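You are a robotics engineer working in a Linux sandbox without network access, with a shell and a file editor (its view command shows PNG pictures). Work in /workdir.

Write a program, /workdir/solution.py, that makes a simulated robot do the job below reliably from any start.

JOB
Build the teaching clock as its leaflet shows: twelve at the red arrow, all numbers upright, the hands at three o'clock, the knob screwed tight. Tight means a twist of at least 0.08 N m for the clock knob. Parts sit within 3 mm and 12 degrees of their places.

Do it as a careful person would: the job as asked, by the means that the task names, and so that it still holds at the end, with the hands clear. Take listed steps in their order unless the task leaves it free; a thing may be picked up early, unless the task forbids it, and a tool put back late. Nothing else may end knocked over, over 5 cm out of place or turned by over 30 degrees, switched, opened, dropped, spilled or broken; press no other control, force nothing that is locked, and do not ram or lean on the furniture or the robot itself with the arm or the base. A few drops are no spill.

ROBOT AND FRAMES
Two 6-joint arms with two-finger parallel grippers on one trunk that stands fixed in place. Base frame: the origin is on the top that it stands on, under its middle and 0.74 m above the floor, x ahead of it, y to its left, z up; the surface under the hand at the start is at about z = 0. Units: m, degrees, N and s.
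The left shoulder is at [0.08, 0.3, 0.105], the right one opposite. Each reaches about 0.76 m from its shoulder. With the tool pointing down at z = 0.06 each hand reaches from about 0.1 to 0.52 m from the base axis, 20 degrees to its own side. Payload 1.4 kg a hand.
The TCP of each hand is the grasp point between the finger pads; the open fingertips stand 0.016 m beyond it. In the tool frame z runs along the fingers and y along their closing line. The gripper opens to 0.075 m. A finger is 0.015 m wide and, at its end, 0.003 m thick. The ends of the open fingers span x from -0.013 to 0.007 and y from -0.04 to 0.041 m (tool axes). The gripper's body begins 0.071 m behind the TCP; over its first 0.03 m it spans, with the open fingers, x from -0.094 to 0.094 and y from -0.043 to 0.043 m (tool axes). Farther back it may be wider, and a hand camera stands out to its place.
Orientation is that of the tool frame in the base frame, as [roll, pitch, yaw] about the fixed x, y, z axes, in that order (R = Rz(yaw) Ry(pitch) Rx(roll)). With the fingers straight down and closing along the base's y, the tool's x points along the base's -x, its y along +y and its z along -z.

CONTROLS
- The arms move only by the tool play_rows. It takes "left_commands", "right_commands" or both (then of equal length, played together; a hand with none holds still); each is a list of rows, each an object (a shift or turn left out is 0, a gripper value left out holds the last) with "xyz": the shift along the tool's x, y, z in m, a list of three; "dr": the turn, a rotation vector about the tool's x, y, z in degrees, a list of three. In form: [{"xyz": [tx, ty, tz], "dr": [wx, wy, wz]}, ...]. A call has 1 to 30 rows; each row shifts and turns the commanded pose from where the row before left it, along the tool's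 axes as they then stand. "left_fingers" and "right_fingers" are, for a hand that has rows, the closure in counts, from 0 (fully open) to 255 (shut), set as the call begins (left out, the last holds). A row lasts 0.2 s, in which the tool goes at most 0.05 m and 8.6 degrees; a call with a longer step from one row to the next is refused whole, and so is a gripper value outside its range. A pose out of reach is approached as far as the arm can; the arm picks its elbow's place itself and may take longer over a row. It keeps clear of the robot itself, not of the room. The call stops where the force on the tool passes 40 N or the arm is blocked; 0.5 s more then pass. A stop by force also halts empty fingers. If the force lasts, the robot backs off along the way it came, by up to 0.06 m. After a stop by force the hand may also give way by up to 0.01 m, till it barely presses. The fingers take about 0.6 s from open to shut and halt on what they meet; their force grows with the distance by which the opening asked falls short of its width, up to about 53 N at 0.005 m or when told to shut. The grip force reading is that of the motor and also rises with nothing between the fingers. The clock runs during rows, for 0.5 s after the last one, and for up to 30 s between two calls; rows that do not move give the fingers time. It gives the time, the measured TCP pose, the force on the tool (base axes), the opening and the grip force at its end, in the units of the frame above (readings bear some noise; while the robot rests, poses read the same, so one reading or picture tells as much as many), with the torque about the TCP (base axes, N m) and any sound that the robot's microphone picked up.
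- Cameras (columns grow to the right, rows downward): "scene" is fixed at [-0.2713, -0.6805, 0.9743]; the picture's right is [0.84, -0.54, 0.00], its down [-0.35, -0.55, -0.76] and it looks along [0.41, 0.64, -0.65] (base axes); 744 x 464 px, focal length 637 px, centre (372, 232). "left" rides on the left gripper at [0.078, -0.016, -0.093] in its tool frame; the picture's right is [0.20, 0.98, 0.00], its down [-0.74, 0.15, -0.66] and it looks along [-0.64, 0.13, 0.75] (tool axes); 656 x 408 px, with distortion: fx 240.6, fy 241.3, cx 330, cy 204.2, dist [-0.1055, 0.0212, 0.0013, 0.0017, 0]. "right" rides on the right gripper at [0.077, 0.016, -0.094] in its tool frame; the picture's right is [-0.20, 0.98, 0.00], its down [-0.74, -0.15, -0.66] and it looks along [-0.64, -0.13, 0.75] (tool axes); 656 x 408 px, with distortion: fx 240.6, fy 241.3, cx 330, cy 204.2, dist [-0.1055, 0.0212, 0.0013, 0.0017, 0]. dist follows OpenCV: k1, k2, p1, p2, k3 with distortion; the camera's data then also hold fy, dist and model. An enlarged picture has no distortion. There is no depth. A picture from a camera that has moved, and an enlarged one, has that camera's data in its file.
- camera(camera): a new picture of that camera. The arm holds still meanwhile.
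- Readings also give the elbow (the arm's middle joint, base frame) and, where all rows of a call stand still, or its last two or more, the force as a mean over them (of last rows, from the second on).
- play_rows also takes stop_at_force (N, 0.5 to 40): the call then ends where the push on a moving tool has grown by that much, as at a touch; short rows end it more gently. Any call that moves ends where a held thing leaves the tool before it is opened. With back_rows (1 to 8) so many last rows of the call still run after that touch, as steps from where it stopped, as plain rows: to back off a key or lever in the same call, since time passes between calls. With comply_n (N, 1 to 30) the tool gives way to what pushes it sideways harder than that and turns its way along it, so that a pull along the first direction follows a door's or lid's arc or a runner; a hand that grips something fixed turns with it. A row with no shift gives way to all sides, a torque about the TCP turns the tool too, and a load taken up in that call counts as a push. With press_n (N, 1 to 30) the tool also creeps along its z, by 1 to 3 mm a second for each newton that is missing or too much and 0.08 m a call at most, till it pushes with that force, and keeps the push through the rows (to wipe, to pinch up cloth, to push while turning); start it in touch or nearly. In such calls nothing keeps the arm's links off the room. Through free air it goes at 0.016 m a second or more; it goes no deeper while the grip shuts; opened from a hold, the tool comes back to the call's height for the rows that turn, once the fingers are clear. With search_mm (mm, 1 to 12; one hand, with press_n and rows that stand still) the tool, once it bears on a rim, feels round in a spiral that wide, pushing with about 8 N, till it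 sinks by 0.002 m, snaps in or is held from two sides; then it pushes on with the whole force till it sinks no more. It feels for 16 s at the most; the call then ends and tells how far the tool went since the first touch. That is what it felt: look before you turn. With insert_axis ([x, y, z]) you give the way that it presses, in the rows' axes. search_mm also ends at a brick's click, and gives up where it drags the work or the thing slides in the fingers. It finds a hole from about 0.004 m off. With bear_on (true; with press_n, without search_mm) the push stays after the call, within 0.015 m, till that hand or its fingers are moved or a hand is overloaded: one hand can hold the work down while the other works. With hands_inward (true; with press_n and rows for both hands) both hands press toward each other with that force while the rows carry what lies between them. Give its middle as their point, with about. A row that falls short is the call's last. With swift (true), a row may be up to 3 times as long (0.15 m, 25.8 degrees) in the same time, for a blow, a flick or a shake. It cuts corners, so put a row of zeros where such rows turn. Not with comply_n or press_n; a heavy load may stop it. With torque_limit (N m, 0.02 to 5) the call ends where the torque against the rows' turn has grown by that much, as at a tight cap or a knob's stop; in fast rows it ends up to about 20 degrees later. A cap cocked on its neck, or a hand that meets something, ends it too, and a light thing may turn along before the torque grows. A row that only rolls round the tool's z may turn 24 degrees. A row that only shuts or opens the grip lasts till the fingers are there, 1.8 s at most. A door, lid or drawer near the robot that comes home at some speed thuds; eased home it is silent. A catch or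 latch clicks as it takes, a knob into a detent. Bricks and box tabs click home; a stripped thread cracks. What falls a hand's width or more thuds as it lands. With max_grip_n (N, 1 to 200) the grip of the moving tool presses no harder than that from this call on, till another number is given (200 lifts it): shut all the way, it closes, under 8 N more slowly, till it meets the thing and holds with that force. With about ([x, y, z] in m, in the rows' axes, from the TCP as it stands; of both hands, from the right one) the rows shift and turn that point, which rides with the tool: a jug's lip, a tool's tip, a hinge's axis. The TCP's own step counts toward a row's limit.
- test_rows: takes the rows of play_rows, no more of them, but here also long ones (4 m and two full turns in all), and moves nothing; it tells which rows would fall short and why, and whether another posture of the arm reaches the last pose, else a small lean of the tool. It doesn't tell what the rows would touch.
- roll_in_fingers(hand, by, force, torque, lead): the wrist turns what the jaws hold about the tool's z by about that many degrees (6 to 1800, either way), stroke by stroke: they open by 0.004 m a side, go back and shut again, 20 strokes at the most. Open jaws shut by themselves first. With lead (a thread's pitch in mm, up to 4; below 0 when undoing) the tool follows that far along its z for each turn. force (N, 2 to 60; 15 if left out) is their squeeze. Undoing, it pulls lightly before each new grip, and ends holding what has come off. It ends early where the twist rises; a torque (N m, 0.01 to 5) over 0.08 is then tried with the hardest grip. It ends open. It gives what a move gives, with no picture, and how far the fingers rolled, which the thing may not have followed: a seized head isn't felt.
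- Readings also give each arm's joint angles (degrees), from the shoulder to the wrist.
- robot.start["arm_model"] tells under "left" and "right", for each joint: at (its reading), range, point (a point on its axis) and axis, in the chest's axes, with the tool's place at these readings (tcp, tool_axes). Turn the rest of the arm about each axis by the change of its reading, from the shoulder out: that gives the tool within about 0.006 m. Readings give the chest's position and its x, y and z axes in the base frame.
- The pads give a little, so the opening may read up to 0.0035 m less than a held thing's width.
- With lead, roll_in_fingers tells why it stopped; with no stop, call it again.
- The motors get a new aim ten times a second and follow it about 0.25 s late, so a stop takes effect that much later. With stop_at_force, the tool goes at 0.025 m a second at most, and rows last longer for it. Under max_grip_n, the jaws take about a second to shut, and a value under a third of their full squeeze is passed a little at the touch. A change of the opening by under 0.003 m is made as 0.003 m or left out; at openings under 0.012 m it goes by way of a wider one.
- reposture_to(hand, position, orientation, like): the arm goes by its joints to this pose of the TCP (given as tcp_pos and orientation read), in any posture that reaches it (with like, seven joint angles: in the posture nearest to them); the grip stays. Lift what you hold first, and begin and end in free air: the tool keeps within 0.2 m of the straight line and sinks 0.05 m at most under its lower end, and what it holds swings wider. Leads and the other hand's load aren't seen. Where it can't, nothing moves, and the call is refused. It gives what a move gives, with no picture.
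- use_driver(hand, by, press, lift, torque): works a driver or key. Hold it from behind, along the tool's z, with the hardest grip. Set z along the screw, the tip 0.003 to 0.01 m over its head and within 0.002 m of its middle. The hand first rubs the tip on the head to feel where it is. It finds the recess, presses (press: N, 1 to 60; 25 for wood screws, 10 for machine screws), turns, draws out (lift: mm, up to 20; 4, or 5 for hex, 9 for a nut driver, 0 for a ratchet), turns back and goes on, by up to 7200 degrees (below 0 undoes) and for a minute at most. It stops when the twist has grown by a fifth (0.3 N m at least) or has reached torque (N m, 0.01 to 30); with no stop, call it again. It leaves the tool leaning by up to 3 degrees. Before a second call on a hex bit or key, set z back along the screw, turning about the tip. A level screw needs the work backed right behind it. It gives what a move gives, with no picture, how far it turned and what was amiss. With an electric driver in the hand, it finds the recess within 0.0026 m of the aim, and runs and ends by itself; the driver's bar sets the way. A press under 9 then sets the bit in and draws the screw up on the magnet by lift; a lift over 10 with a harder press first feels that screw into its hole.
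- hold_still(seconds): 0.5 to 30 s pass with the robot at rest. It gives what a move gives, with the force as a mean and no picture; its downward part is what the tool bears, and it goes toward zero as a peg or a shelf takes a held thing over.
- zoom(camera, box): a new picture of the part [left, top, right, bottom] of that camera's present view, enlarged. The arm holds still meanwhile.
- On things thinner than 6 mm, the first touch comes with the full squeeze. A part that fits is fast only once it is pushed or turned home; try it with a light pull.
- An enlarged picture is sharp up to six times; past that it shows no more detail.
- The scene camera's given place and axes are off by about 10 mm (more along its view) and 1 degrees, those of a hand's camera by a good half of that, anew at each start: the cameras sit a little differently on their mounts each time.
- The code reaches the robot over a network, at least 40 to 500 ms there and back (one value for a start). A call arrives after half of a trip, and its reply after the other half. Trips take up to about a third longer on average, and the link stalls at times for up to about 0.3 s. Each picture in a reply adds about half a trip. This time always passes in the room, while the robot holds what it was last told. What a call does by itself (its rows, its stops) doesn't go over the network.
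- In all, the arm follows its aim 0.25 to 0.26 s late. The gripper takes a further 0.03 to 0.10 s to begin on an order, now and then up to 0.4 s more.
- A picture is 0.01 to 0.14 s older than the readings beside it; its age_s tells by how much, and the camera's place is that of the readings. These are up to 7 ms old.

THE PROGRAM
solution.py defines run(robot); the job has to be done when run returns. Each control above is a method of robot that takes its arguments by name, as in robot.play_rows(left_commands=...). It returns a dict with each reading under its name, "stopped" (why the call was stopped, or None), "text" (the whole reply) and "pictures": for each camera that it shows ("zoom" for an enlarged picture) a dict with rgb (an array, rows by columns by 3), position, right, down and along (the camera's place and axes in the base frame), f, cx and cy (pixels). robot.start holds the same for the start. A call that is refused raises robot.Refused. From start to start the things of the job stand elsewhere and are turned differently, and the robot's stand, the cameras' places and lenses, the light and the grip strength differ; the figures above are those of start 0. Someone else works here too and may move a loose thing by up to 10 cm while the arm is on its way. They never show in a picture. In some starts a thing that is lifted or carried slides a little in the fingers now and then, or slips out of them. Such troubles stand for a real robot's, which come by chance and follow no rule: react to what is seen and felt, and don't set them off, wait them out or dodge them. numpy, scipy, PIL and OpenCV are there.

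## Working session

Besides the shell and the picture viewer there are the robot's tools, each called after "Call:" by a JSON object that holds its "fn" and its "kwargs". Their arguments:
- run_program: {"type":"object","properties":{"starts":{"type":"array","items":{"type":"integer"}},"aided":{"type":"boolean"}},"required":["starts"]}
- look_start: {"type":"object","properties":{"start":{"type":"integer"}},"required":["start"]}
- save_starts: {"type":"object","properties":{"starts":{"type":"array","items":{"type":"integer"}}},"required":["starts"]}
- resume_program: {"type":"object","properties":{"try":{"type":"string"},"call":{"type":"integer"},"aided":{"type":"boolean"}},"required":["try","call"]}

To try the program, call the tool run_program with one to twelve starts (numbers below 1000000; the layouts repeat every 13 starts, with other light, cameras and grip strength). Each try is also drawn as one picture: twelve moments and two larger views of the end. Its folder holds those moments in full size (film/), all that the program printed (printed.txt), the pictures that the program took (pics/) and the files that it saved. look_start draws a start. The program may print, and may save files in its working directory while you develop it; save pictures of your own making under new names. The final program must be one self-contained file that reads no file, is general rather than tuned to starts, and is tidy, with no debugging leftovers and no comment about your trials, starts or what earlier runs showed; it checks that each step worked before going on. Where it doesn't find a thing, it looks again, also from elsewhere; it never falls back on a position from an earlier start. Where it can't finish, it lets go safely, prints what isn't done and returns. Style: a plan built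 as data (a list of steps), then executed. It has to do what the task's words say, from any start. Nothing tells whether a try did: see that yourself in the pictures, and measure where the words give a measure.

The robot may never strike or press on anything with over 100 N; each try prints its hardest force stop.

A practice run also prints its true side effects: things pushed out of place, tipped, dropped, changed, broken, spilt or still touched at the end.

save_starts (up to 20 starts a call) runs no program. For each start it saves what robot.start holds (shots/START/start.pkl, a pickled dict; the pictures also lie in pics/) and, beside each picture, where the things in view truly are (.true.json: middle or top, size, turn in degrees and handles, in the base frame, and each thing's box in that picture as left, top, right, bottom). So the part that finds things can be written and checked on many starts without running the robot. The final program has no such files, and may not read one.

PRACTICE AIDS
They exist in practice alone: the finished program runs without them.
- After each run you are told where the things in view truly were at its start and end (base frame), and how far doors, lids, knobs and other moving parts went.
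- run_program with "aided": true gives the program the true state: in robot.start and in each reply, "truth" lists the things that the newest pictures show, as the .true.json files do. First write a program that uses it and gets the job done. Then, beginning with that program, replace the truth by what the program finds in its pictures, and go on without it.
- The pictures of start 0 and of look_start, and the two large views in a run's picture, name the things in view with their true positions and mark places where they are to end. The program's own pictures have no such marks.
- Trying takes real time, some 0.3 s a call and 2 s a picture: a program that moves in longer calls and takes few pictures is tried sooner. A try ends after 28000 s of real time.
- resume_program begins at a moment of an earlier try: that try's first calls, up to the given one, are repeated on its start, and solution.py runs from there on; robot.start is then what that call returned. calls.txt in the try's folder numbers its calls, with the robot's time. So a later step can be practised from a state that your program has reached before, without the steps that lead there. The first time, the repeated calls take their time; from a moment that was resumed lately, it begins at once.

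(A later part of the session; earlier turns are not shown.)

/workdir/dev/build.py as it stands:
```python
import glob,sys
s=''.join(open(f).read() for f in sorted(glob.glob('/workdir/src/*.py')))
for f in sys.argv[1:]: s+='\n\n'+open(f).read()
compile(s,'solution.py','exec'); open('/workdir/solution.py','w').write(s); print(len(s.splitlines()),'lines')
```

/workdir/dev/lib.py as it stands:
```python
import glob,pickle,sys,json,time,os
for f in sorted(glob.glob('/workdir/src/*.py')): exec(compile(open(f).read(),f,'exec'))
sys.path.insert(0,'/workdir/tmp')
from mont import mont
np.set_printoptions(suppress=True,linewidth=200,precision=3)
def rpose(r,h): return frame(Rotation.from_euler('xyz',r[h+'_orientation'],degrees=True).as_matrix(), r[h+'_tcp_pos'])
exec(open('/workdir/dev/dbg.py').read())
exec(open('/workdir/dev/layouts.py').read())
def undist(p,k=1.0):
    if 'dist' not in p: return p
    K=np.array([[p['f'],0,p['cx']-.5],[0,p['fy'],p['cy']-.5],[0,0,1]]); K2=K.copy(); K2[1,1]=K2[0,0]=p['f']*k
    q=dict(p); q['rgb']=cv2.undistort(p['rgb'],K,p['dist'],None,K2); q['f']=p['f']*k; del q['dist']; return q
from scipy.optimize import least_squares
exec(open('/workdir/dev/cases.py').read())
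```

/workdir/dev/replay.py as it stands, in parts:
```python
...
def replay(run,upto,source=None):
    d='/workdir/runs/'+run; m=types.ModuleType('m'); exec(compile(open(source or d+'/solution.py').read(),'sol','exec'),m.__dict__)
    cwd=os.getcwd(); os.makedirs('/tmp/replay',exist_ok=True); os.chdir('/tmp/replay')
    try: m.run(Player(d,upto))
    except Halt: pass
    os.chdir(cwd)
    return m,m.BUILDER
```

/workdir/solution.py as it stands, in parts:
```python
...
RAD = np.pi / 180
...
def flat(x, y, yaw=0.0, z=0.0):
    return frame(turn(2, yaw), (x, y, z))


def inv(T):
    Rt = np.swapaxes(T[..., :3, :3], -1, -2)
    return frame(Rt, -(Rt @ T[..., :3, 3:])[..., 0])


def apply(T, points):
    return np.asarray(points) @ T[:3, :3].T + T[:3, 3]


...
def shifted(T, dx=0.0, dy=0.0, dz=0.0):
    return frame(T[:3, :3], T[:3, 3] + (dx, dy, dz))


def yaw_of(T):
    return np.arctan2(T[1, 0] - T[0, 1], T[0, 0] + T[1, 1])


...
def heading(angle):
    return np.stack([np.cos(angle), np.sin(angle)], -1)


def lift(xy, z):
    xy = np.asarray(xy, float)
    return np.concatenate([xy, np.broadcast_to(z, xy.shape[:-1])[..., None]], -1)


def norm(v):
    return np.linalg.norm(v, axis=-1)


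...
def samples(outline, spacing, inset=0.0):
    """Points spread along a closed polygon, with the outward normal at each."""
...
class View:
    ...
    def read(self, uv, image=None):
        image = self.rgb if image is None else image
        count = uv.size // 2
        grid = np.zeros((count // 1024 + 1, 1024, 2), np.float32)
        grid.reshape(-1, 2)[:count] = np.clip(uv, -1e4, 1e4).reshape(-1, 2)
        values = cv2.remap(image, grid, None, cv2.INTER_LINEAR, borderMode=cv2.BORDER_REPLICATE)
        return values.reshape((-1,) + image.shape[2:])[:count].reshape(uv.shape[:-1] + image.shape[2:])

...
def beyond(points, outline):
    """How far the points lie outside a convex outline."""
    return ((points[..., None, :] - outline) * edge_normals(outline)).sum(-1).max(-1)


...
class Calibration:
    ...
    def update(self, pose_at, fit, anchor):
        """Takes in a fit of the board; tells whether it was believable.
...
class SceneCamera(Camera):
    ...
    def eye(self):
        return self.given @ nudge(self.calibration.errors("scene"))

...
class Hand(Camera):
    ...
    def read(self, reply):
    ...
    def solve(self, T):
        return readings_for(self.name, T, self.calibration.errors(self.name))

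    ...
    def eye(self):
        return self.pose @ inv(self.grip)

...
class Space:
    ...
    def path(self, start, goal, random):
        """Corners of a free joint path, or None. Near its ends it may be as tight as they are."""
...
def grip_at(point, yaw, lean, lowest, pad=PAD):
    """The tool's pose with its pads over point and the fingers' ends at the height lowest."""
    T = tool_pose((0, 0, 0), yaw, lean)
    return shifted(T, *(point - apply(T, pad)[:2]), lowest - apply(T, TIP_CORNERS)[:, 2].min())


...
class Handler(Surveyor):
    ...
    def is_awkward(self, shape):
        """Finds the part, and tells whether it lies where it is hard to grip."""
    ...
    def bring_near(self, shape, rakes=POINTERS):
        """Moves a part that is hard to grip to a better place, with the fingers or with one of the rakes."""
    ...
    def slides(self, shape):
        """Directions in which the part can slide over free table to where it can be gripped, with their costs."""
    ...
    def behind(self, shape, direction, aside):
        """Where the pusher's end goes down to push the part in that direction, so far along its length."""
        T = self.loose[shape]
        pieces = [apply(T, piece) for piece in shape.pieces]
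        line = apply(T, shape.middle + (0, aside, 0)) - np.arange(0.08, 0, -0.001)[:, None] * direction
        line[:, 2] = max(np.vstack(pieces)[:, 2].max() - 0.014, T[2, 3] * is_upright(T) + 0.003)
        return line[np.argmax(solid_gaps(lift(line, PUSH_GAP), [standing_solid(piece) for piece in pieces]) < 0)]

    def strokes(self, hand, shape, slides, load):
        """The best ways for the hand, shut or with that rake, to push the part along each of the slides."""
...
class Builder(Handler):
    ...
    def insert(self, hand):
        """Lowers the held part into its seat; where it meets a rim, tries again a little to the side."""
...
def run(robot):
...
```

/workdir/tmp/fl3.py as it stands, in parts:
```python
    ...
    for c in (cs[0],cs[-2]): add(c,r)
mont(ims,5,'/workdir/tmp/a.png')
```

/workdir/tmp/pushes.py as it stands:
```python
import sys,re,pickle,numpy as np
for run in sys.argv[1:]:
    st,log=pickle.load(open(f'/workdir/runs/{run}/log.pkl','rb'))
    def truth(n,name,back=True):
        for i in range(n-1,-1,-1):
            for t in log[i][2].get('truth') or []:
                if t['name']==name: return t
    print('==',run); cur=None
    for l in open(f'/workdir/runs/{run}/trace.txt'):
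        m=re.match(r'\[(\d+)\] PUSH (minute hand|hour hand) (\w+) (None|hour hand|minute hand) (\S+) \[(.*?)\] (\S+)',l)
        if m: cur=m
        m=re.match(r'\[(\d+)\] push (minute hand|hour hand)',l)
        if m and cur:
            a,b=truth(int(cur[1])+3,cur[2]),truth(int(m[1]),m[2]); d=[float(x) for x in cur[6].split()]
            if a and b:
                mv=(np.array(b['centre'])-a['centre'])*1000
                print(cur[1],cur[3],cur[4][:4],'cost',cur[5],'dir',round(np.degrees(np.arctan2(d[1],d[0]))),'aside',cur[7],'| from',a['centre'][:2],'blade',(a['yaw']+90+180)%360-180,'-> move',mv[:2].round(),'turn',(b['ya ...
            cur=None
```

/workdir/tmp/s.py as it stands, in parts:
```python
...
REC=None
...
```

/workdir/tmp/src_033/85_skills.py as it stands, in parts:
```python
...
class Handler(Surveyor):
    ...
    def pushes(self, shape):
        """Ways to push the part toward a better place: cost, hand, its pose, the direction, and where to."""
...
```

```bash
cd /workdir && sed -n 1,80p src/70_grips.py; grep -n "class Pointer" -A32 solution.py; grep -n "^HOUR_HAND\|^MINUTE_HAND" solution.py; sed -n 15,42p src/85_skills.py
```

```text
# ---------------------------------------------------------------------------
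# Ways to hold a part
# ---------------------------------------------------------------------------

PAD = np.array([-0.003, 0.0, 0.011])
TIP_CORNERS = np.array([(0.0032, 0, FINGER_END), (-0.0083, 0, FINGER_END), (-0.0285, 0, -0.01)])
LEANS = RAD * np.array([0, 10, -10, 20, -20, 28, -30, 35, 42, -42, 47, 51])
FLATTEST_PUSH, FRICTION_CONE = 78 * RAD, 20 * RAD
HOVER = 0.035
GRIP_PLAY, RELEASE_PLAY = 0.016, 0.007


class Grip:
    """A pose of the tool in a part's frame, the width that it closes on, and how much it is disliked."""

    def __init__(self, pose, width, cost):
        self.pose, self.width, self.cost = pose, width, cost


def is_upright(T):
    return tilt_of(T) < 20 * RAD


def levelled(T):
    return flat(T[0, 3], T[1, 3], yaw_of(T), T[2, 3]) if is_upright(T) else T


def closing_lines(shape, tipped):
    """Directions across the part along which the fingers can close, each with its cost."""
    outline = shape.outlines[0]
    if shape in POINTERS:
        return [(angle * RAD, abs(angle) / 20) for angle in (-8, 0, 8)]
    if shape.is_round:
        return [(angle * RAD, 0.0) for angle in range(0, 180, 15)]
    if len(outline) > 8:
        return [(np.pi / 2, 0.0), (0.0, 0.8)] + [(angle * RAD, 2.5) for angle in (30, 45, 60, -30, -45, -60) if tipped]
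    return [(np.arctan2(y, x), 0.0) for x, y in edge_normals(outline)[:len(outline) // 2]]


def grip_at(point, yaw, lean, lowest, pad=PAD):
    """The tool's pose with its pads over point and the fingers' ends at the height lowest."""
    T = tool_pose((0, 0, 0), yaw, lean)
    return shifted(T, *(point - apply(T, pad)[:2]), lowest - apply(T, TIP_CORNERS)[:, 2].min())


def knob_grip(lean):
    return grip_at(np.zeros(2), 0.0, lean, 0.0045, PAD * (0, 1, 1))


def grips_of(shape, T=np.eye(4)):
    """Ways to take a part that rests at T; one on its side can also be nipped by the top of its faces."""
    middle, heights = apply(T, shape.middle), apply(T, shape.corners)[:, 2]
    if not is_upright(T):
        point, lowest = middle[:2], heights.min() + max(np.ptp(heights) / 2 - 0.006, 0.001)
    else:
        point, lowest = T[:2, 3], T[2, 3] + (0.012 if shape in BLOCKS else 0.001)
    lines = [(lift(heading(angle), 0.0), cost, lowest) for angle, cost in closing_lines(shape, not is_upright(T))]
    if shape not in POINTERS:
        lines.append((np.array([0, 0, 1]), 2.0, heights.max() - 0.008))
    found = []
    for line, cost, lowest in lines:
        x, y, z = T[:3, :3] @ line
        if abs(z) > 0.55:
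            continue
        roll = frame(p=middle) @ nudge(np.arcsin(z) * unit(np.array([0, 0, 0, y, -x, 0]))) @ frame(p=-middle)
        for side in (np.pi / 2, -np.pi / 2):
            for lean in LEANS:
                if shape is KNOB and is_upright(T):
                    pose = flat(0, 0, np.arctan2(line[1], line[0]) + side) @ knob_grip(lean)
                else:
                    pose = inv(T) @ roll @ grip_at(point, np.arctan2(y, x) + side, lean, lowest)
                found.append(Grip(pose, np.ptp(shape.pieces[0] @ line), cost + (lean / (22 * RAD)) ** 2 + 4 * abs(z)))
    return found


def lean_costs(shape, held):
    """How far from upright the held part ends if it is let go with each lean of the tool, and how much it topples."""
    down = -(tool_pose(np.zeros(3), 0.0, LEANS) @ held)[:, 2, :3] @ shape.faces.T
844:class Pointer(Shape):
845-    """A clock hand: a hub with a hole, and a blade whose tip shows best how it is tilted."""
846-
847-    clear_support, slide_margin = 0.85, 0.07
848-
849-    def __init__(self, name, colour, length, seat):
850-        half, shoulder = 0.0065, length - 0.0117
851-        blade = np.array([(half, 0), (half, shoulder), (0, length), (-half, shoulder), (-half, 0)])
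852-        super().__init__(name, colour, [ellipse(0.0128, 0.0128), blade], 0.01, seat, 0.0002)
853-        self.length = length
854-        repeats = np.where(self.rim[:, 1] > shoulder, 3, 1)
855-        self.rim, self.normals = np.repeat(self.rim, repeats, 0), np.repeat(self.normals, repeats, 0)
856-
857-    def paint(self, colours):
858-        """Its narrow sides are seen at a slant, and look paler than its face."""
859-        return likeness(1.8 * tint(colours), self.colour)
860-
861-    def edges_from_above(self, eye, reach, numeral):
862-        edges = super().edges_from_above(eye, reach, numeral)
863-        if reach < 0.003 and unit(eye)[2] > 0.5:
864-            around, bore = heading(np.arange(24) * 15 * RAD), 0.0043
865-            bottom, top = 0.0008, self.height - 0.0008
866-            lit = around[norm(bore * around + eye[:2] * (top - bottom) / eye[2]) < bore]
867-            edges += [level_edges(bore * around, around, top, any_change, weight=0.6, blur=2e-4),
868-                      level_edges(bore * lit, lit, bottom, any_change, blur=1.5e-4)]
869-        return edges
870-
871-
872-class Knob(Marked):
873-    """Pale and fluted, with a flat disc on top and a threaded hole below."""
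874-
875-    clear_support, slide_margin = 0.6, 0.25
876-    ink, margin = -1, 0.005
894:HOUR_HAND = Pointer("hour hand", "red", 0.044, flat(0, 0, -np.pi / 2, DIAL_TOP))
895:MINUTE_HAND = Pointer("minute hand", "blue", 0.065, flat(0, 0, 0, DIAL_TOP + 0.01))
    pose: np.ndarray  # of the tool, behind the part
    direction: np.ndarray
    aside: float  # how far along the part's length it is pushed


class Handler(Surveyor):
    def grip_costs(self, hand, shape, T, grips, play):
        """How awkward each grip is on the part at T, with the fingers that much wider than the part."""
        poses = T[..., None, :, :] @ np.array([grip.pose for grip in grips])
        widths = np.round([grip.width for grip in grips], 3)
        cost = np.zeros(poses.shape[:-2]) + [grip.cost for grip in grips]
        for width in set(widths):
            space = self.space(hand, width + play, [shape])
            cost[..., widths == width] += posture_cost(space, poses[..., widths == width, :, :], self.shunned)
        return cost

    def seat_costs(self, hand, shape, grips):
        cost = self.grip_costs(hand, shape, self.board @ shape.seat, grips, RELEASE_PLAY)
        return np.resize(cost.reshape(-1, len(LEANS)).min(0), len(cost)) if shape is KNOB else cost

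    def is_awkward(self, shape):
        """Finds the part, and tells whether it lies where it is hard to grip."""
        self.search([shape], 7)
        if shape not in self.loose:
            raise Trouble(f"the {shape.name} is not found")
        T = levelled(self.loose[shape])
        grips = grips_of(shape, T)
        return not grips or all(self.grip_costs(hand, shape, T, grips, GRIP_PLAY).min() + len(self.shunned) > AWKWARD
```

```bash
cd /workdir && cat > tmp/pushsim.py <<'E'
import sys,re,subprocess,numpy as np,time
sys.path.insert(0,'/workdir/dev')
from replay import *
def simulate(m,shape,T,start,d,mu,length,r=0.004):
    """quasi-static point push; gives the new pose"""
    g=np.stack(np.meshgrid(np.arange(-.02,.02,.001),np.arange(-.02,.07,.001)),-1).reshape(-1,2)
    g=g[np.min([m.beyond(g,o) for o in shape.outlines],0)<0]; com=g.mean(0); c=np.linalg.norm(g-com,axis=1).mean()
    pts,nrm=map(np.vstack,zip(*[m.samples(o,0.0004) for o in shape.outlines]))
    keep=np.min([m.beyond(pts,o) for o in shape.outlines],0)>-1e-4; pts,nrm=pts[keep],nrm[keep]
    p=np.array(start[:2],float)
    for _ in range(int(length/0.0005)):
        p=p+0.0005*d[:2]; l=m.apply(m.inv(T),np.append(p,T[2,3]))[:2]
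        k=np.linalg.norm(pts-l,axis=1).argmin(); out=l-pts[k]; dist=np.linalg.norm(out)
        if dist>r: continue
        n=-out/dist; v=d[:2]@T[:2,:2]; depth=r-dist
        if v@n<=0: v=n
        a=pts[k]-com; J=np.array([-a[1],a[0]]); M=np.eye(2)+np.outer(J,J)/c**2; t=np.array([-n[1],n[0]])
        f=np.linalg.solve(M,v)
        if f@n<=0 or abs(f@t)>mu*(f@n): f=n+mu*np.sign(f@t)*t
        f=f*depth/((M@f)@n); w=J@f/c**2
        T=T@m.flat(*(com+f))@m.flat(0,0,w)@m.flat(*-com)
    return T
if __name__=='__main__':
    import types
    m=types.ModuleType('m'); exec(open('/workdir/solution.py').read(),m.__dict__); s=m.MINUTE_HAND
    rows=subprocess.run('python tmp/pushes.py 047_start95 035_start30',shell=True,capture_output=True,text=True).stdout
    data=[[float(x) for x in re.findall(r'-?\d+\.?\d*',l)] for l in rows.split('\n') if 'dir' in l]
    w=m.Handler.__new__(m.Handler)
    for mu in (0.3,0.6,1.0):
        for length in (0.035,0.042,0.05):
            err=[]
            for _,_,a,aside,x,y,blade,dx,dy,turn in data:
                T=m.flat(x,y,(blade-90)*m.RAD)@m.flat(*-s.middle[:2]); w.loose={s:T}; d=m.lift(m.heading(a*m.RAD),0.)
                U=simulate(m,s,T,w.behind(s,d,aside),d,mu,length)
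                err.append([*(1000*(m.apply(U,s.middle)[:2]-(x,y))-(dx,dy)),np.degrees(m.yaw_of(m.inv(T)@U))-turn])
            print(mu,length,np.mean(err,0).round(1),np.sqrt(np.mean(np.square(err),0)).round(1))
E
python tmp/pushsim.py
```

```text
0.3 0.035 [ 1.8  3.9 -4.1] [ 5.6  8.9 12. ]
0.3 0.042 [ 0.6  2.1 -3.3] [4.5 4.9 9.7]
0.3 0.05 [-0.2  0.2 -1.7] [3.9 2.5 7.2]
0.6 0.035 [-0.3  2.8 -3.4] [ 6.1  9.  11.4]
0.6 0.042 [-2.8  0.6 -2.5] [6.2 5.8 9.2]
0.6 0.05 [-5.2 -1.8 -1.1] [7.6 5.3 6.7]
1.0 0.035 [-2.5  1.6 -3. ] [ 6.7  9.  10.7]
1.0 0.042 [-6.2 -0.8 -2.2] [8.3 6.5 8.6]
1.0 0.05 [-10.4  -3.8  -1. ] [11.7  7.   6.6]
```

```bash
cd /workdir && grep -n "STEP bring the minute" runs/047_start95/trace.txt; python dev/build.py dev/rec.py && cp solution.py tmp/dev_drift.py && python dev/build.py && cat > tmp/pushloop.py <<'E'
import sys,pickle,time; sys.path[:0]=['/workdir/dev','/workdir/tmp']
from replay import *
from pushsim import simulate
source,variants=sys.argv[1],sys.argv[2:]
n=[int(l[1:l.index(']')]) for l in open('/workdir/runs/047_start95/trace.txt') if 'STEP bring the minute' in l][0]
m,b=replay('047_start95',n,source)
s,H=m.MINUTE_HAND,m.HOUR_HAND; RAD=m.RAD
hourT=b.loose[H]; b.search=lambda *a:None
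S={}
def seen():
    r=S['rng']; b.loose[s]=m.shifted(S['T'],0.002+0.0015*r.normal(),0.004+0.0015*r.normal())@m.flat(0,0,RAD*r.normal())
def push(hand,shape,stroke):
    r=S['rng']; start=b.behind(shape,stroke.direction,stroke.aside)+m.apply(S['T'],(0,0,0))-b.loose[s][:3,3]+0.002*r.normal(size=3)
    S['T']=simulate(m,s,S['T'],start,stroke.direction,r.uniform(0.25,0.45),r.uniform(0.046,0.052)); seen(); S['n']+=1
    S['log'].append(('R' if hand.load else '')+f'{np.degrees(np.arctan2(*stroke.direction[1::-1])):.0f}'+('a' if stroke.aside else ''))
    if S['n']>45: raise Halt
b.push=push; b.inspect=lambda shape:seen()
class Done(BaseException): pass
def rake(hand,shape,rk):
    hand.load=(rk,m.inv(m.grip_at(np.zeros(2),np.pi/2,m.RAKE_LEAN,0.001))); b.loose.pop(rk)
    for _ in range(6):
        st=b.is_awkward(shape) and list(b.strokes(hand,shape,b.slides(shape),hand.load))
        if not st: break
        push(hand,shape,min(st,key=lambda k:k.cost))
    hand.load=None; b.loose[rk]=hourT
b.rake=rake
starts=[(0.779,0.078,103),(0.779,0.078,103),(0.76,0.0,170),(0.76,0.03,10),(0.77,-0.08,60),(0.78,0.12,-140)]
for v in variants:
    exec(v,m.__dict__)
    for k,(x,y,blade) in enumerate(starts):
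        t=time.time(); S.update(T=m.flat(x,y,(blade-90)*RAD)@m.flat(*-s.middle[:2]),rng=np.random.default_rng(k),n=0,log=[]); seen(); b.loose[H]=hourT
        try:
            b.bring_near(s); b.loose.pop(H)
            for i in range(12):
                if not b.is_awkward(s): break
                b.bring_near(s)
        except Halt: pass
        for h in b.hands: h.load=None
        print(v,(x,y,blade),'FAIL' if b.is_awkward(s) else 'ok',S['n'],m.apply(S['T'],s.middle)[:2].round(3),' '.join(S['log']),round(time.time()-t),'s',flush=True)
E
(timeout 570 python tmp/pushloop.py /workdir/runs/047_start95/solution.py 'pass' > tmp/pl_old.txt 2>&1 &) ; timeout 570 python tmp/pushloop.py /workdir/tmp/dev_drift.py 'pass' > tmp/pl_new.txt 2>&1; cut -c1-260 tmp/pl_old.txt tmp/pl_new.txt
```

```text
615:[490] STEP bring the minute hand within reach clock 688.2 cpu 68.76
3157 lines
3038 lines
pass (0.779, 0.078, 103) ok 18 [ 0.7 -0.1] R-150a R-135 R-135 R-135 R-135 R-120 120 -135 -135 -120 -120 165 -135 -120 165 -120 165 180 184 s
pass (0.779, 0.078, 103) ok 15 [ 0.7 -0.1] R-150a R-135 R-135 R-135 R-135 R-135 120 120 -135 -135 -135 -135 -135 -120 165 172 s
pass (0.779, 0.078, 103) ok 12 [0.6 0.1] R-150a R-135 R120 R-135 R120 R-120 135 105 -135 135 105 -165 121 s
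pass (0.779, 0.078, 103) ok 8 [ 0.6 -0.1] R-150a R-135 R120 R-120 R-105 R-150 -150 -150 78 s
pass (0.76, 0.0, 170) ok 11 [ 0.6 -0. ] -120a 120a -135a 120 -120 120 -120 120 -120 -105 -150 112 s
pass (0.76, 0.03, 10) ok 10 [ 0.6 -0.1] -105 120 -105 -135 -105 -105 -105 -150 -105 -135 126 s
```

```bash
cd /workdir && sed -i 's/^for v in variants:/import os; starts=eval(os.environ.get("STARTS","starts"))\nfor v in variants:/' tmp/pushloop.py && export STARTS='[(0.77,-0.08,60),(0.78,0.12,-140),(0.745,0.0,-160)]' && (timeout 570 python tmp/pushloop.py /workdir/runs/047_start95/solution.py 'pass' > tmp/pl_old.txt 2>&1 &) ; timeout 570 python tmp/pushloop.py /workdir/tmp/dev_drift.py 'pass' > tmp/pl_new.txt 2>&1; cut -c1-260 tmp/pl_old.txt; echo; cut -c1-260 tmp/pl_new.txt
```

```text
pass (0.77, -0.08, 60) ok 4 [ 0.7 -0.1] R-165 R-165 R-165 R-165 22 s

pass (0.77, -0.08, 60) ok 4 [ 0.6 -0.1] R165 R-120 R-150 R180 23 s
pass (0.78, 0.12, -140) ok 4 [0.7 0.2] R135 R135 R180 R165 18 s
pass (0.745, 0.0, -160) ok 8 [ 0.6 -0. ] 120 -120 120 -120 120 -135 -105 -150 134 s
```

```bash
cd /workdir && pkill -f pushloop; python dev/build.py && awk 'length>120' solution.py; grep -c "REC\b\|pickle\|open(" solution.py; diff tmp/solution_046.py solution.py
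```

```text
3038 lines
3
1884c1884
< FLATTEST_PUSH = 78 * RAD
---
> FLATTEST_PUSH, FRICTION_CONE = 78 * RAD, 20 * RAD
1975a1976,1982
> def blade_drift(T, angles):
>     """For a push along each of these angles, which of them a clock hand then takes: one nearly square to its blade."""
>     aslant = wrap(2 * (angles - np.arctan2(T[1, 0], T[0, 0]))) / 2
>     taken = angles + (np.clip(aslant, -FRICTION_CONE, FRICTION_CONE) - aslant) * (abs(aslant) < 80 * RAD)
>     return abs(wrap(taken[:, None] - angles)).argmin(1)
> 
> 
2474c2481
< RELAY_COST, RAKE_COST, AWKWARD = 2.2, 4.0, 8.0
---
> RELAY_COST, RAKE_COST, DRIFT_COST, AWKWARD = 2.2, 4.0, 5.0, 8.0
2683c2690,2691
<         directions, lengths = lift(heading(np.arange(24) * 15 * RAD), 0.0), np.arange(31) * 0.01
---
>         angles, lengths = np.arange(24) * 15 * RAD, np.arange(31) * 0.01
>         directions = lift(heading(angles), 0.0)
2697c2705,2708
<         return [(direction, least) for direction, least in zip(directions, cost.min(0)) if np.isfinite(least)]
---
>         cost = cost.min(0)
>         if shape in POINTERS:
>             cost = np.where(np.isfinite(cost), np.minimum(cost[blade_drift(T, angles)], cost + DRIFT_COST), cost)
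>         return [(direction, least) for direction, least in zip(directions, cost) if np.isfinite(least)]
2968c2979
< PATIENCE = 500  # seconds after which a step is not begun anew
---
> PATIENCE = 900  # seconds after which a step is not begun anew
```

Call:
{"fn": "run_program", "kwargs": {"starts": [100,101,102,103,104,105,106,107,108,121], "aided": false}}

```text
start 100: the program ran to its end; ended at 1111 s after 708 calls; force stops 0; side effects: none; picture: runs/048_start100/film.png
truly, at the start (base frame, m): clock board middle [0.344, -0.075, 0.025], turned -5.0 degrees; number one block middle [0.279, 0.129, 0.013], turned -122.0 degrees; number two block middle [0.736, -0.039, 0.013], turned -17.0 degrees; number four block middle [0.453, 0.143, 0.013], turned 166.0 degrees; number five block middle [0.168, -0.116, 0.013], turned -40.0 degrees; number six block middle [0.359, 0.129, 0.013], turned 168.0 degrees; number seven block middle [0.598, 0.074, 0.013], turned -83.0 degrees; number eight block middle [0.08, -0.032, 0.013], turned -176.0 degrees; number nine block middle [0.794, 0.075, 0.013], turned -127.0 degrees; number eleven block middle [0.428, 0.228, 0.013], turned -117.0 degrees; number twelve block middle [0.553, 0.262, 0.013], turned 63.0 degrees; hour hand middle [0.545, 0.182, 0.005], turned 7.0 degrees; minute hand middle [0.031, 0.103, 0.005], turned 170.0 degrees; clock knob middle [0.566, -0.006, 0.008], turned 148.0 degrees; teaching clock leaflet middle [0.389, -0.347, 0.133], turned 180.0 degrees
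truly, at the end (base frame, m): clock board middle [0.344, -0.075, 0.025], turned -6.0 degrees; number one block middle [0.399, 0.001, 0.022], turned -5.0 degrees; number two block middle [0.43, -0.037, 0.022], turned -4.0 degrees; number three block middle [0.438, -0.085, 0.022], turned -5.0 degrees; number four block middle [0.421, -0.13, 0.022], turned -5.0 degrees; number five block middle [0.383, -0.162, 0.022], turned -5.0 degrees; number six block middle [0.334, -0.17, 0.022], turned -6.0 degrees; number seven block middle [0.288, -0.153, 0.022], turned -5.0 degrees; number eight block middle [0.257, -0.115, 0.022], turned -5.0 degrees; number nine block middle [0.249, -0.066, 0.022], turned -6.0 degrees; number ten block middle [0.265, -0.02, 0.022], turned -5.0 degrees; number eleven block middle [0.304, 0.011, 0.022], turned -6.0 degrees; number twelve block middle [0.352, 0.019, 0.022], turned -6.0 degrees; hour hand middle [0.36, -0.077, 0.024], turned -95.0 degrees; minute hand middle [0.345, -0.049, 0.033], turned -4.0 degrees; clock knob middle [0.344, -0.075, 0.048], turned -92.0 degrees

start 101: the program ran to its end; ended at 888 s after 529 calls; force stops 0; side effects: none; picture: runs/048_start101/film.png
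truly, at the start (base frame, m): clock board middle [0.345, -0.009, 0.025], turned -93.0 degrees; number one block middle [0.151, -0.017, 0.013], turned -112.0 degrees; number two block middle [0.281, 0.312, 0.013], turned 176.0 degrees; number three block middle [0.405, -0.197, 0.013], turned -35.0 degrees; number four block middle [0.184, 0.355, 0.013], turned 49.0 degrees; number five block middle [0.428, -0.261, 0.013], turned 52.0 degrees; number six block middle [0.292, -0.188, 0.013], turned -62.0 degrees; number seven block middle [0.266, 0.436, 0.013], turned 152.0 degrees; number eight block middle [0.036, -0.123, 0.013], turned -143.0 degrees; number nine block middle [0.369, 0.158, 0.013], turned 158.0 degrees; number ten block middle [0.488, -0.23, 0.013], turned 165.0 degrees; number eleven block middle [0.334, 0.26, 0.013], turned 82.0 degrees; number twelve block middle [0.109, 0.093, 0.013], turned -12.0 degrees; hour hand middle [0.223, 0.191, 0.005], turned -125.0 degrees; minute hand middle [0.213, -0.263, 0.005], turned -97.0 degrees; clock knob middle [0.537, 0.321, 0.008], turned 54.0 degrees
truly, at the end (base frame, m): clock board middle [0.345, -0.008, 0.025], turned -94.0 degrees; number one block middle [0.424, -0.061, 0.022], turned -96.0 degrees; number two block middle [0.387, -0.093, 0.022], turned -93.0 degrees; number three block middle [0.338, -0.103, 0.022], turned -95.0 degrees; number four block middle [0.292, -0.086, 0.022], turned -94.0 degrees; number five block middle [0.26, -0.05, 0.022], turned -95.0 degrees; number six block middle [0.25, -0.002, 0.022], turned -91.0 degrees; number seven block middle [0.266, 0.045, 0.022], turned -95.0 degrees; number eight block middle [0.304, 0.077, 0.022], turned -94.0 degrees; number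 nine block middle [0.351, 0.087, 0.022], turned -94.0 degrees; number ten block middle [0.398, 0.071, 0.022], turned -95.0 degrees; number eleven block middle [0.43, 0.034, 0.022], turned -94.0 degrees; number twelve block middle [0.439, -0.015, 0.022], turned -95.0 degrees; hour hand middle [0.344, -0.024, 0.024], turned 176.0 degrees; minute hand middle [0.372, -0.009, 0.033], turned -93.0 degrees; clock knob middle [0.345, -0.008, 0.048], turned 142.0 degrees

start 102: the program ran to its end; ended at 705 s after 473 calls; force stops 0; side effects: none; picture: runs/048_start102/film.png
truly, at the start (base frame, m): clock board middle [0.302, 0.157, 0.025], turned -97.0 degrees; number one block middle [0.166, -0.042, 0.013], turned 64.0 degrees; number two block middle [0.41, 0.548, 0.013], turned 119.0 degrees; number three block middle [0.33, -0.093, 0.013], turned 15.0 degrees; number four block middle [0.361, 0.496, 0.013], turned -86.0 degrees; number five block middle [0.251, -0.094, 0.013], turned -77.0 degrees; number six block middle [0.494, -0.185, 0.013], turned -11.0 degrees; number seven block middle [0.492, 0.434, 0.013], turned 153.0 degrees; number eight block middle [0.112, -0.125, 0.013], turned -81.0 degrees; number nine block middle [0.508, 0.326, 0.013], turned 66.0 degrees; number ten block middle [0.528, -0.08, 0.013], turned -126.0 degrees; number eleven block middle [0.38, 0.359, 0.013], turned 71.0 degrees; number twelve block middle [0.084, 0.546, 0.013], turned -156.0 degrees; hour hand middle [0.159, 0.53, 0.005], turned -178.0 degrees; minute hand middle [0.217, -0.173, 0.005], turned -109.0 degrees; clock knob middle [0.258, 0.455, 0.008], turned -87.0 degrees
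truly, at the end (base frame, m): clock board middle [0.302, 0.157, 0.025], turned -98.0 degrees; number one block middle [0.378, 0.098, 0.022], turned -97.0 degrees; number two block middle [0.338, 0.069, 0.022], turned -97.0 degrees; number three block middle [0.289, 0.062, 0.022], turned -97.0 degrees; number four block middle [0.244, 0.081, 0.022], turned -99.0 degrees; number five block middle [0.215, 0.12, 0.022], turned -98.0 degrees; number six block middle [0.208, 0.17, 0.022], turned -97.0 degrees; number seven block middle [0.226, 0.215, 0.022], turned -98.0 degrees; number eight block middle [0.266, 0.245, 0.022], turned -98.0 degrees; number nine block middle [0.315, 0.251, 0.022], turned -97.0 degrees; number ten block middle [0.36, 0.232, 0.022], turned -98.0 degrees; number eleven block middle [0.39, 0.193, 0.022], turned -98.0 degrees; number twelve block middle [0.397, 0.143, 0.022], turned -98.0 degrees; hour hand middle [0.301, 0.14, 0.024], turned 173.0 degrees; minute hand middle [0.329, 0.154, 0.033], turned -96.0 degrees; clock knob middle [0.302, 0.157, 0.048], turned 155.0 degrees

start 103: the program ran to its end; ended at 877 s after 520 calls; force stops 0; side effects: none; picture: runs/048_start103/film.png
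truly, at the start (base frame, m): clock board middle [0.342, 0.18, 0.025], turned -93.0 degrees; number one block middle [0.26, -0.047, 0.013], turned -146.0 degrees; number two block middle [0.162, 0.261, 0.013], turned -155.0 degrees; number three block middle [0.465, 0.008, 0.013], turned -24.0 degrees; number four block middle [0.445, 0.442, 0.013], turned -166.0 degrees; number five block middle [0.129, 0.169, 0.013], turned 117.0 degrees; number six block middle [0.058, -0.071, 0.013], turned 27.0 degrees; number seven block middle [0.226, 0.568, 0.013], turned 138.0 degrees; number eight block middle [0.452, -0.068, 0.013], turned 3.0 degrees; number nine block middle [0.306, 0.528, 0.013], turned -123.0 degrees; number ten block middle [0.468, -0.155, 0.013], turned 139.0 degrees; number eleven block middle [0.206, 0.452, 0.013], turned 169.0 degrees; number twelve block middle [0.117, 0.478, 0.013], turned -38.0 degrees; hour hand middle [0.318, 0.428, 0.005], turned 37.0 degrees; minute hand middle [0.215, -0.133, 0.005], turned -121.0 degrees; clock knob middle [0.514, 0.53, 0.008], turned -101.0 degrees
truly, at the end (base frame, m): clock board middle [0.353, 0.267, 0.025], turned -98.0 degrees; number one block middle [0.427, 0.207, 0.022], turned -99.0 degrees; number two block middle [0.388, 0.179, 0.022], turned -98.0 degrees; number three block middle [0.339, 0.173, 0.022], turned -99.0 degrees; number four block middle [0.294, 0.193, 0.022], turned -99.0 degrees; number five block middle [0.265, 0.232, 0.022], turned -98.0 degrees; number six block middle [0.259, 0.281, 0.022], turned -99.0 degrees; number seven block middle [0.279, 0.327, 0.022], turned -99.0 degrees; number eight block middle [0.318, 0.355, 0.022], turned -98.0 degrees; number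 nine block middle [0.367, 0.361, 0.022], turned -99.0 degrees; number ten block middle [0.412, 0.341, 0.022], turned -98.0 degrees; number eleven block middle [0.441, 0.302, 0.022], turned -98.0 degrees; number twelve block middle [0.447, 0.253, 0.022], turned -98.0 degrees; hour hand middle [0.35, 0.251, 0.024], turned 171.0 degrees; minute hand middle [0.379, 0.261, 0.033], turned 77.0 degrees; clock knob middle [0.353, 0.267, 0.048], turned -47.0 degrees

start 104: the program ran to its end; ended at 854 s after 563 calls; force stops 0; side effects: none; picture: runs/048_start104/film.png
truly, at the start (base frame, m): clock board middle [0.305, 0.127, 0.025], turned -93.0 degrees; number one block middle [0.469, -0.209, 0.013], turned 0.0 degrees; number two block middle [0.133, 0.547, 0.013], turned -51.0 degrees; number three block middle [0.309, -0.056, 0.013], turned 125.0 degrees; number four block middle [0.387, 0.418, 0.013], turned -154.0 degrees; number five block middle [0.155, -0.052, 0.013], turned 23.0 degrees; number six block middle [0.284, -0.121, 0.013], turned -107.0 degrees; number seven block middle [0.14, 0.257, 0.013], turned -173.0 degrees; number eight block middle [0.061, 0.101, 0.013], turned -133.0 degrees; number nine block middle [0.347, 0.33, 0.013], turned 145.0 degrees; number ten block middle [0.154, -0.137, 0.013], turned 4.0 degrees; number eleven block middle [0.206, 0.52, 0.013], turned 84.0 degrees; number twelve block middle [0.239, 0.614, 0.013], turned 82.0 degrees; hour hand middle [0.195, 0.443, 0.005], turned -63.0 degrees; minute hand middle [0.332, -0.255, 0.005], turned -132.0 degrees; clock knob middle [0.303, 0.56, 0.008], turned 8.0 degrees
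truly, at the end (base frame, m): clock board middle [0.352, 0.129, 0.025], turned -94.0 degrees; number one block middle [0.43, 0.076, 0.022], turned -95.0 degrees; number two block middle [0.392, 0.044, 0.022], turned -95.0 degrees; number three block middle [0.344, 0.034, 0.022], turned -94.0 degrees; number four block middle [0.298, 0.051, 0.022], turned -96.0 degrees; number five block middle [0.266, 0.088, 0.022], turned -93.0 degrees; number six block middle [0.256, 0.137, 0.022], turned -94.0 degrees; number seven block middle [0.273, 0.184, 0.022], turned -94.0 degrees; number eight block middle [0.31, 0.215, 0.022], turned -94.0 degrees; number nine block middle [0.359, 0.224, 0.022], turned -93.0 degrees; number ten block middle [0.405, 0.208, 0.022], turned -94.0 degrees; number eleven block middle [0.438, 0.171, 0.022], turned -94.0 degrees; number twelve block middle [0.446, 0.122, 0.022], turned -94.0 degrees; hour hand middle [0.35, 0.113, 0.024], turned 175.0 degrees; minute hand middle [0.378, 0.128, 0.033], turned -94.0 degrees; clock knob middle [0.352, 0.129, 0.048], turned -126.0 degrees

start 105: the program ran to its end; ended at 769 s after 488 calls; force stops 0; side effects: none; picture: runs/048_start105/film.png
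truly, at the start (base frame, m): clock board middle [0.373, 0.177, 0.025], turned -92.0 degrees; number one block middle [0.072, -0.101, 0.013], turned -115.0 degrees; number two block middle [0.103, 0.185, 0.013], turned 179.0 degrees; number three block middle [0.43, -0.168, 0.013], turned -129.0 degrees; number four block middle [0.193, 0.573, 0.013], turned 125.0 degrees; number five block middle [0.167, -0.028, 0.013], turned -91.0 degrees; number six block middle [0.351, -0.006, 0.013], turned -11.0 degrees; number seven block middle [0.362, 0.621, 0.013], turned -97.0 degrees; number eight block middle [0.127, 0.063, 0.013], turned 167.0 degrees; number nine block middle [0.378, 0.384, 0.013], turned -2.0 degrees; number ten block middle [0.433, -0.018, 0.013], turned 142.0 degrees; number eleven block middle [0.203, 0.425, 0.013], turned -78.0 degrees; number twelve block middle [0.173, 0.489, 0.013], turned 24.0 degrees; hour hand middle [0.135, 0.418, 0.005], turned -153.0 degrees; minute hand middle [0.27, -0.136, 0.005], turned -64.0 degrees; clock knob middle [0.325, 0.497, 0.008], turned 32.0 degrees
truly, at the end (base frame, m): clock board middle [0.373, 0.178, 0.025], turned -92.0 degrees; number one block middle [0.452, 0.127, 0.022], turned -92.0 degrees; number two block middle [0.417, 0.094, 0.022], turned -92.0 degrees; number three block middle [0.369, 0.083, 0.022], turned -92.0 degrees; number four block middle [0.322, 0.097, 0.022], turned -93.0 degrees; number five block middle [0.288, 0.134, 0.022], turned -91.0 degrees; number six block middle [0.278, 0.182, 0.022], turned -92.0 degrees; number seven block middle [0.292, 0.229, 0.022], turned -92.0 degrees; number eight block middle [0.328, 0.261, 0.022], turned -92.0 degrees; number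 nine block middle [0.376, 0.272, 0.022], turned -92.0 degrees; number ten block middle [0.424, 0.258, 0.022], turned -92.0 degrees; number eleven block middle [0.457, 0.222, 0.022], turned -91.0 degrees; number twelve block middle [0.467, 0.174, 0.022], turned -92.0 degrees; hour hand middle [0.372, 0.161, 0.024], turned 178.0 degrees; minute hand middle [0.4, 0.178, 0.033], turned -91.0 degrees; clock knob middle [0.373, 0.178, 0.048], turned -67.0 degrees

start 106: the program ran to its end; ended at 775 s after 495 calls; force stops 0; side effects: none; picture: runs/048_start106/film.png
truly, at the start (base frame, m): clock board middle [0.375, 0.122, 0.025], turned -43.0 degrees; number one block middle [0.129, 0.023, 0.013], turned -34.0 degrees; number two block middle [0.682, 0.292, 0.013], turned -35.0 degrees; number three block middle [0.139, -0.175, 0.013], turned -47.0 degrees; number four block middle [0.345, 0.35, 0.013], turned -9.0 degrees; number five block middle [0.183, -0.004, 0.013], turned 45.0 degrees; number six block middle [0.146, -0.051, 0.013], turned 158.0 degrees; number seven block middle [0.578, 0.229, 0.013], turned 27.0 degrees; number eight block middle [0.265, -0.05, 0.013], turned 81.0 degrees; number nine block middle [0.469, 0.355, 0.013], turned 163.0 degrees; number ten block middle [0.27, 0.31, 0.013], turned -11.0 degrees; number eleven block middle [0.437, 0.297, 0.013], turned -64.0 degrees; number twelve block middle [0.504, 0.464, 0.013], turned -112.0 degrees; hour hand middle [0.405, 0.487, 0.005], turned 150.0 degrees; minute hand middle [0.079, -0.08, 0.005], turned -131.0 degrees; clock knob middle [0.436, 0.419, 0.008], turned 113.0 degrees
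truly, at the end (base frame, m): clock board middle [0.375, 0.122, 0.025], turned -44.0 degrees; number one block middle [0.466, 0.15, 0.022], turned -44.0 degrees; number two block middle [0.467, 0.101, 0.022], turned -42.0 degrees; number three block middle [0.444, 0.057, 0.022], turned -44.0 degrees; number four block middle [0.401, 0.031, 0.022], turned -44.0 degrees; number five block middle [0.353, 0.031, 0.022], turned -43.0 degrees; number six block middle [0.309, 0.053, 0.022], turned -43.0 degrees; number seven block middle [0.284, 0.095, 0.022], turned -44.0 degrees; number eight block middle [0.283, 0.145, 0.022], turned -43.0 degrees; number nine block middle [0.307, 0.188, 0.022], turned -44.0 degrees; number ten block middle [0.348, 0.213, 0.022], turned -43.0 degrees; number eleven block middle [0.397, 0.215, 0.022], turned -44.0 degrees; number twelve block middle [0.441, 0.191, 0.022], turned -43.0 degrees; hour hand middle [0.387, 0.111, 0.024], turned -134.0 degrees; minute hand middle [0.393, 0.143, 0.033], turned -41.0 degrees; clock knob middle [0.375, 0.122, 0.048], turned -26.0 degrees

start 107: the program ran to its end; ended at 869 s after 523 calls; force stops 0; side effects: none; picture: runs/048_start107/film.png
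truly, at the start (base frame, m): clock board middle [0.348, 0.153, 0.025], turned -71.0 degrees; number one block middle [0.35, -0.167, 0.013], turned 32.0 degrees; number two block middle [0.503, 0.379, 0.013], turned 62.0 degrees; number three block middle [0.146, -0.125, 0.013], turned -118.0 degrees; number four block middle [0.4, 0.374, 0.013], turned -76.0 degrees; number five block middle [0.11, 0.186, 0.013], turned 49.0 degrees; number six block middle [0.108, 0.051, 0.013], turned 69.0 degrees; number seven block middle [0.461, 0.524, 0.013], turned 18.0 degrees; number eight block middle [0.322, -0.058, 0.013], turned -173.0 degrees; number nine block middle [0.258, 0.422, 0.013], turned -54.0 degrees; number ten block middle [0.437, -0.114, 0.013], turned 178.0 degrees; number eleven block middle [0.306, 0.492, 0.013], turned -4.0 degrees; number twelve block middle [0.247, 0.613, 0.013], turned 98.0 degrees; hour hand middle [0.118, 0.407, 0.005], turned -105.0 degrees; minute hand middle [0.246, -0.132, 0.005], turned -68.0 degrees; clock knob middle [0.301, 0.351, 0.008], turned -59.0 degrees
truly, at the end (base frame, m): clock board middle [0.349, 0.153, 0.025], turned -72.0 degrees; number one block middle [0.442, 0.133, 0.022], turned -72.0 degrees; number two block middle [0.42, 0.089, 0.022], turned -73.0 degrees; number three block middle [0.378, 0.063, 0.022], turned -72.0 degrees; number four block middle [0.329, 0.06, 0.022], turned -72.0 degrees; number five block middle [0.285, 0.082, 0.022], turned -72.0 degrees; number six block middle [0.258, 0.124, 0.022], turned -72.0 degrees; number seven block middle [0.256, 0.173, 0.022], turned -72.0 degrees; number eight block middle [0.278, 0.216, 0.022], turned -72.0 degrees; number nine block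 middle [0.319, 0.243, 0.022], turned -73.0 degrees; number ten block middle [0.368, 0.246, 0.022], turned -72.0 degrees; number eleven block middle [0.412, 0.224, 0.022], turned -72.0 degrees; number twelve block middle [0.438, 0.183, 0.022], turned -72.0 degrees; hour hand middle [0.354, 0.137, 0.024], turned -161.0 degrees; minute hand middle [0.375, 0.161, 0.033], turned -73.0 degrees; clock knob middle [0.349, 0.153, 0.048], turned -163.0 degrees

start 108: the program ran to its end; ended at 1416 s after 799 calls; force stops 0; side effects: none; picture: runs/048_start108/film.png
truly, at the start (base frame, m): clock board middle [0.418, 0.078, 0.025], turned -24.0 degrees; number one block middle [0.63, -0.259, 0.013], turned -97.0 degrees; number two block middle [0.175, -0.255, 0.013], turned 113.0 degrees; number three block middle [0.645, 0.157, 0.013], turned -144.0 degrees; number four block middle [0.213, -0.18, 0.013], turned 104.0 degrees; number five block middle [0.446, -0.179, 0.013], turned 61.0 degrees; number six block middle [0.701, 0.043, 0.013], turned 147.0 degrees; number seven block middle [0.098, -0.142, 0.013], turned 161.0 degrees; number eight block middle [0.664, -0.082, 0.013], turned 74.0 degrees; number nine block middle [0.214, 0.017, 0.013], turned -150.0 degrees; number ten block middle [0.326, -0.173, 0.013], turned 106.0 degrees; number eleven block middle [0.025, -0.144, 0.013], turned -113.0 degrees; number twelve block middle [0.088, 0.024, 0.013], turned 45.0 degrees; hour hand middle [0.211, -0.071, 0.005], turned -177.0 degrees; minute hand middle [0.779, 0.078, 0.005], turned 13.0 degrees; clock knob middle [0.214, 0.196, 0.008], turned -13.0 degrees
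truly, at the end (base frame, m): clock board middle [0.418, 0.078, 0.025], turned -24.0 degrees; number one block middle [0.494, 0.134, 0.022], turned -24.0 degrees; number two block middle [0.513, 0.089, 0.022], turned -24.0 degrees; number three block middle [0.504, 0.04, 0.022], turned -24.0 degrees; number four block middle [0.475, 0.002, 0.022], turned -24.0 degrees; number five block middle [0.427, -0.016, 0.022], turned -24.0 degrees; number six block middle [0.38, -0.009, 0.022], turned -24.0 degrees; number seven block middle [0.342, 0.022, 0.022], turned -24.0 degrees; number eight block middle [0.323, 0.068, 0.022], turned -23.0 degrees; number nine block middle [0.331, 0.116, 0.022], turned -24.0 degrees; number ten block middle [0.362, 0.155, 0.022], turned -24.0 degrees; number eleven block middle [0.408, 0.172, 0.022], turned -24.0 degrees; number twelve block middle [0.456, 0.166, 0.022], turned -24.0 degrees; hour hand middle [0.433, 0.071, 0.024], turned -115.0 degrees; minute hand middle [0.429, 0.103, 0.033], turned -25.0 degrees; clock knob middle [0.418, 0.078, 0.048], turned -145.0 degrees

start 121: the program ran to its end; ended at 1189 s after 738 calls; force stops 0; side effects: none; picture: runs/048_start121/film.png
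truly, at the start (base frame, m): clock board middle [0.418, 0.078, 0.025], turned -24.0 degrees; number one block middle [0.63, -0.259, 0.013], turned -97.0 degrees; number two block middle [0.175, -0.255, 0.013], turned 113.0 degrees; number three block middle [0.645, 0.157, 0.013], turned -144.0 degrees; number four block middle [0.213, -0.18, 0.013], turned 104.0 degrees; number five block middle [0.446, -0.179, 0.013], turned 61.0 degrees; number six block middle [0.701, 0.043, 0.013], turned 147.0 degrees; number seven block middle [0.098, -0.142, 0.013], turned 161.0 degrees; number eight block middle [0.664, -0.082, 0.013], turned 74.0 degrees; number nine block middle [0.214, 0.017, 0.013], turned -150.0 degrees; number ten block middle [0.326, -0.173, 0.013], turned 106.0 degrees; number eleven block middle [0.025, -0.144, 0.013], turned -113.0 degrees; number twelve block middle [0.088, 0.024, 0.013], turned 45.0 degrees; hour hand middle [0.211, -0.071, 0.005], turned -177.0 degrees; minute hand middle [0.779, 0.078, 0.005], turned 13.0 degrees; clock knob middle [0.214, 0.196, 0.008], turned -13.0 degrees
truly, at the end (base frame, m): clock board middle [0.418, 0.081, 0.025], turned -26.0 degrees; number one block middle [0.496, 0.135, 0.022], turned -27.0 degrees; number two block middle [0.512, 0.089, 0.022], turned -25.0 degrees; number three block middle [0.503, 0.041, 0.022], turned -26.0 degrees; number four block middle [0.471, 0.003, 0.022], turned -26.0 degrees; number five block middle [0.425, -0.014, 0.022], turned -25.0 degrees; number six block middle [0.377, -0.004, 0.022], turned -26.0 degrees; number seven block middle [0.339, 0.028, 0.022], turned -22.0 degrees; number eight block middle [0.323, 0.074, 0.022], turned -26.0 degrees; number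 nine block middle [0.332, 0.122, 0.022], turned -26.0 degrees; number ten block middle [0.364, 0.159, 0.022], turned -26.0 degrees; number eleven block middle [0.41, 0.176, 0.022], turned -25.0 degrees; number twelve block middle [0.458, 0.167, 0.022], turned -26.0 degrees; hour hand middle [0.432, 0.074, 0.024], turned -116.0 degrees; minute hand middle [0.429, 0.106, 0.033], turned -26.0 degrees; clock knob middle [0.418, 0.081, 0.048], turned 54.0 degrees
```

```bash
cd /workdir; grep -n "REC\b\|pickle\|open(" solution.py; cat runs/048_*/printed.txt; ls runs/048_start103/film; ls runs/048_start103/pics | wc -l; grep -n zoom runs/048_start103/calls.txt | awk -F: '{print $2}' | tail -62 | awk '{printf "%s@%s ",$1,$2}'; echo; ls runs/048_start103/pics | tail -8; cat tmp/show.py
```

```text
1115:        def is_open(z):
1121:        seen = is_open(0.0)
1126:            self.height[is_open(z) & (self.height > z)] = z
00_0s.png
01_49s.png
02_75s.png
03_114s.png
04_169s.png
05_211s.png
06_291s.png
07_361s.png
08_498s.png
09_689s.png
10_772s.png
11_877s.png
416
318@500.8 320@503.7 323@507.0 327@514.2 329@516.3 332@520.0 335@525.5 337@527.8 339@530.5 342@534.3 345@538.5 348@542.0 351@546.0 353@548.8 355@556.2 358@562.0 360@563.7 363@567.5 367@577.6 369@579.5 371@584.0 374@587.5 377@593.3 379@595.1 383@599.8 388@606.5 389@607.0 392@610.9 394@612.7 397@616.5 401@622.8 402@623.4 404@627.1 405@627.7 408@634.6 410@636.3 413@640.0 416@645.1 419@647.9 421@649.4 423@653.3 426@657.4 429@663.6 431@665.3 434@669.0 437@674.3 439@676.1 441@678.6 444@682.6 446@687.3 453@708.5 460@729.1 467@749.5 475@772.3 482@792.1 489@813.9 496@836.4 501@847.7 506@854.9 511@862.0 517@870.9 519@874.0 
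557_zoom.json
557_zoom.png
563_zoom.json
563_zoom.png
569_zoom.json
569_zoom.png
571_zoom.json
571_zoom.png
import sys
exec(open('/workdir/dev/lib.py').read())
run=sys.argv[1]; ns=list(map(int,sys.argv[2:])); cs=load_cases(run); fs=[]
for n in ns:
    for c in cs:
        if c['n']==n and c['file'] not in fs: fs.append(c['file'])
mont([cv2.resize(cv2.imread(f),(492,306)) for f in fs],min(3,len(fs)),'/workdir/tmp/a.png')
```

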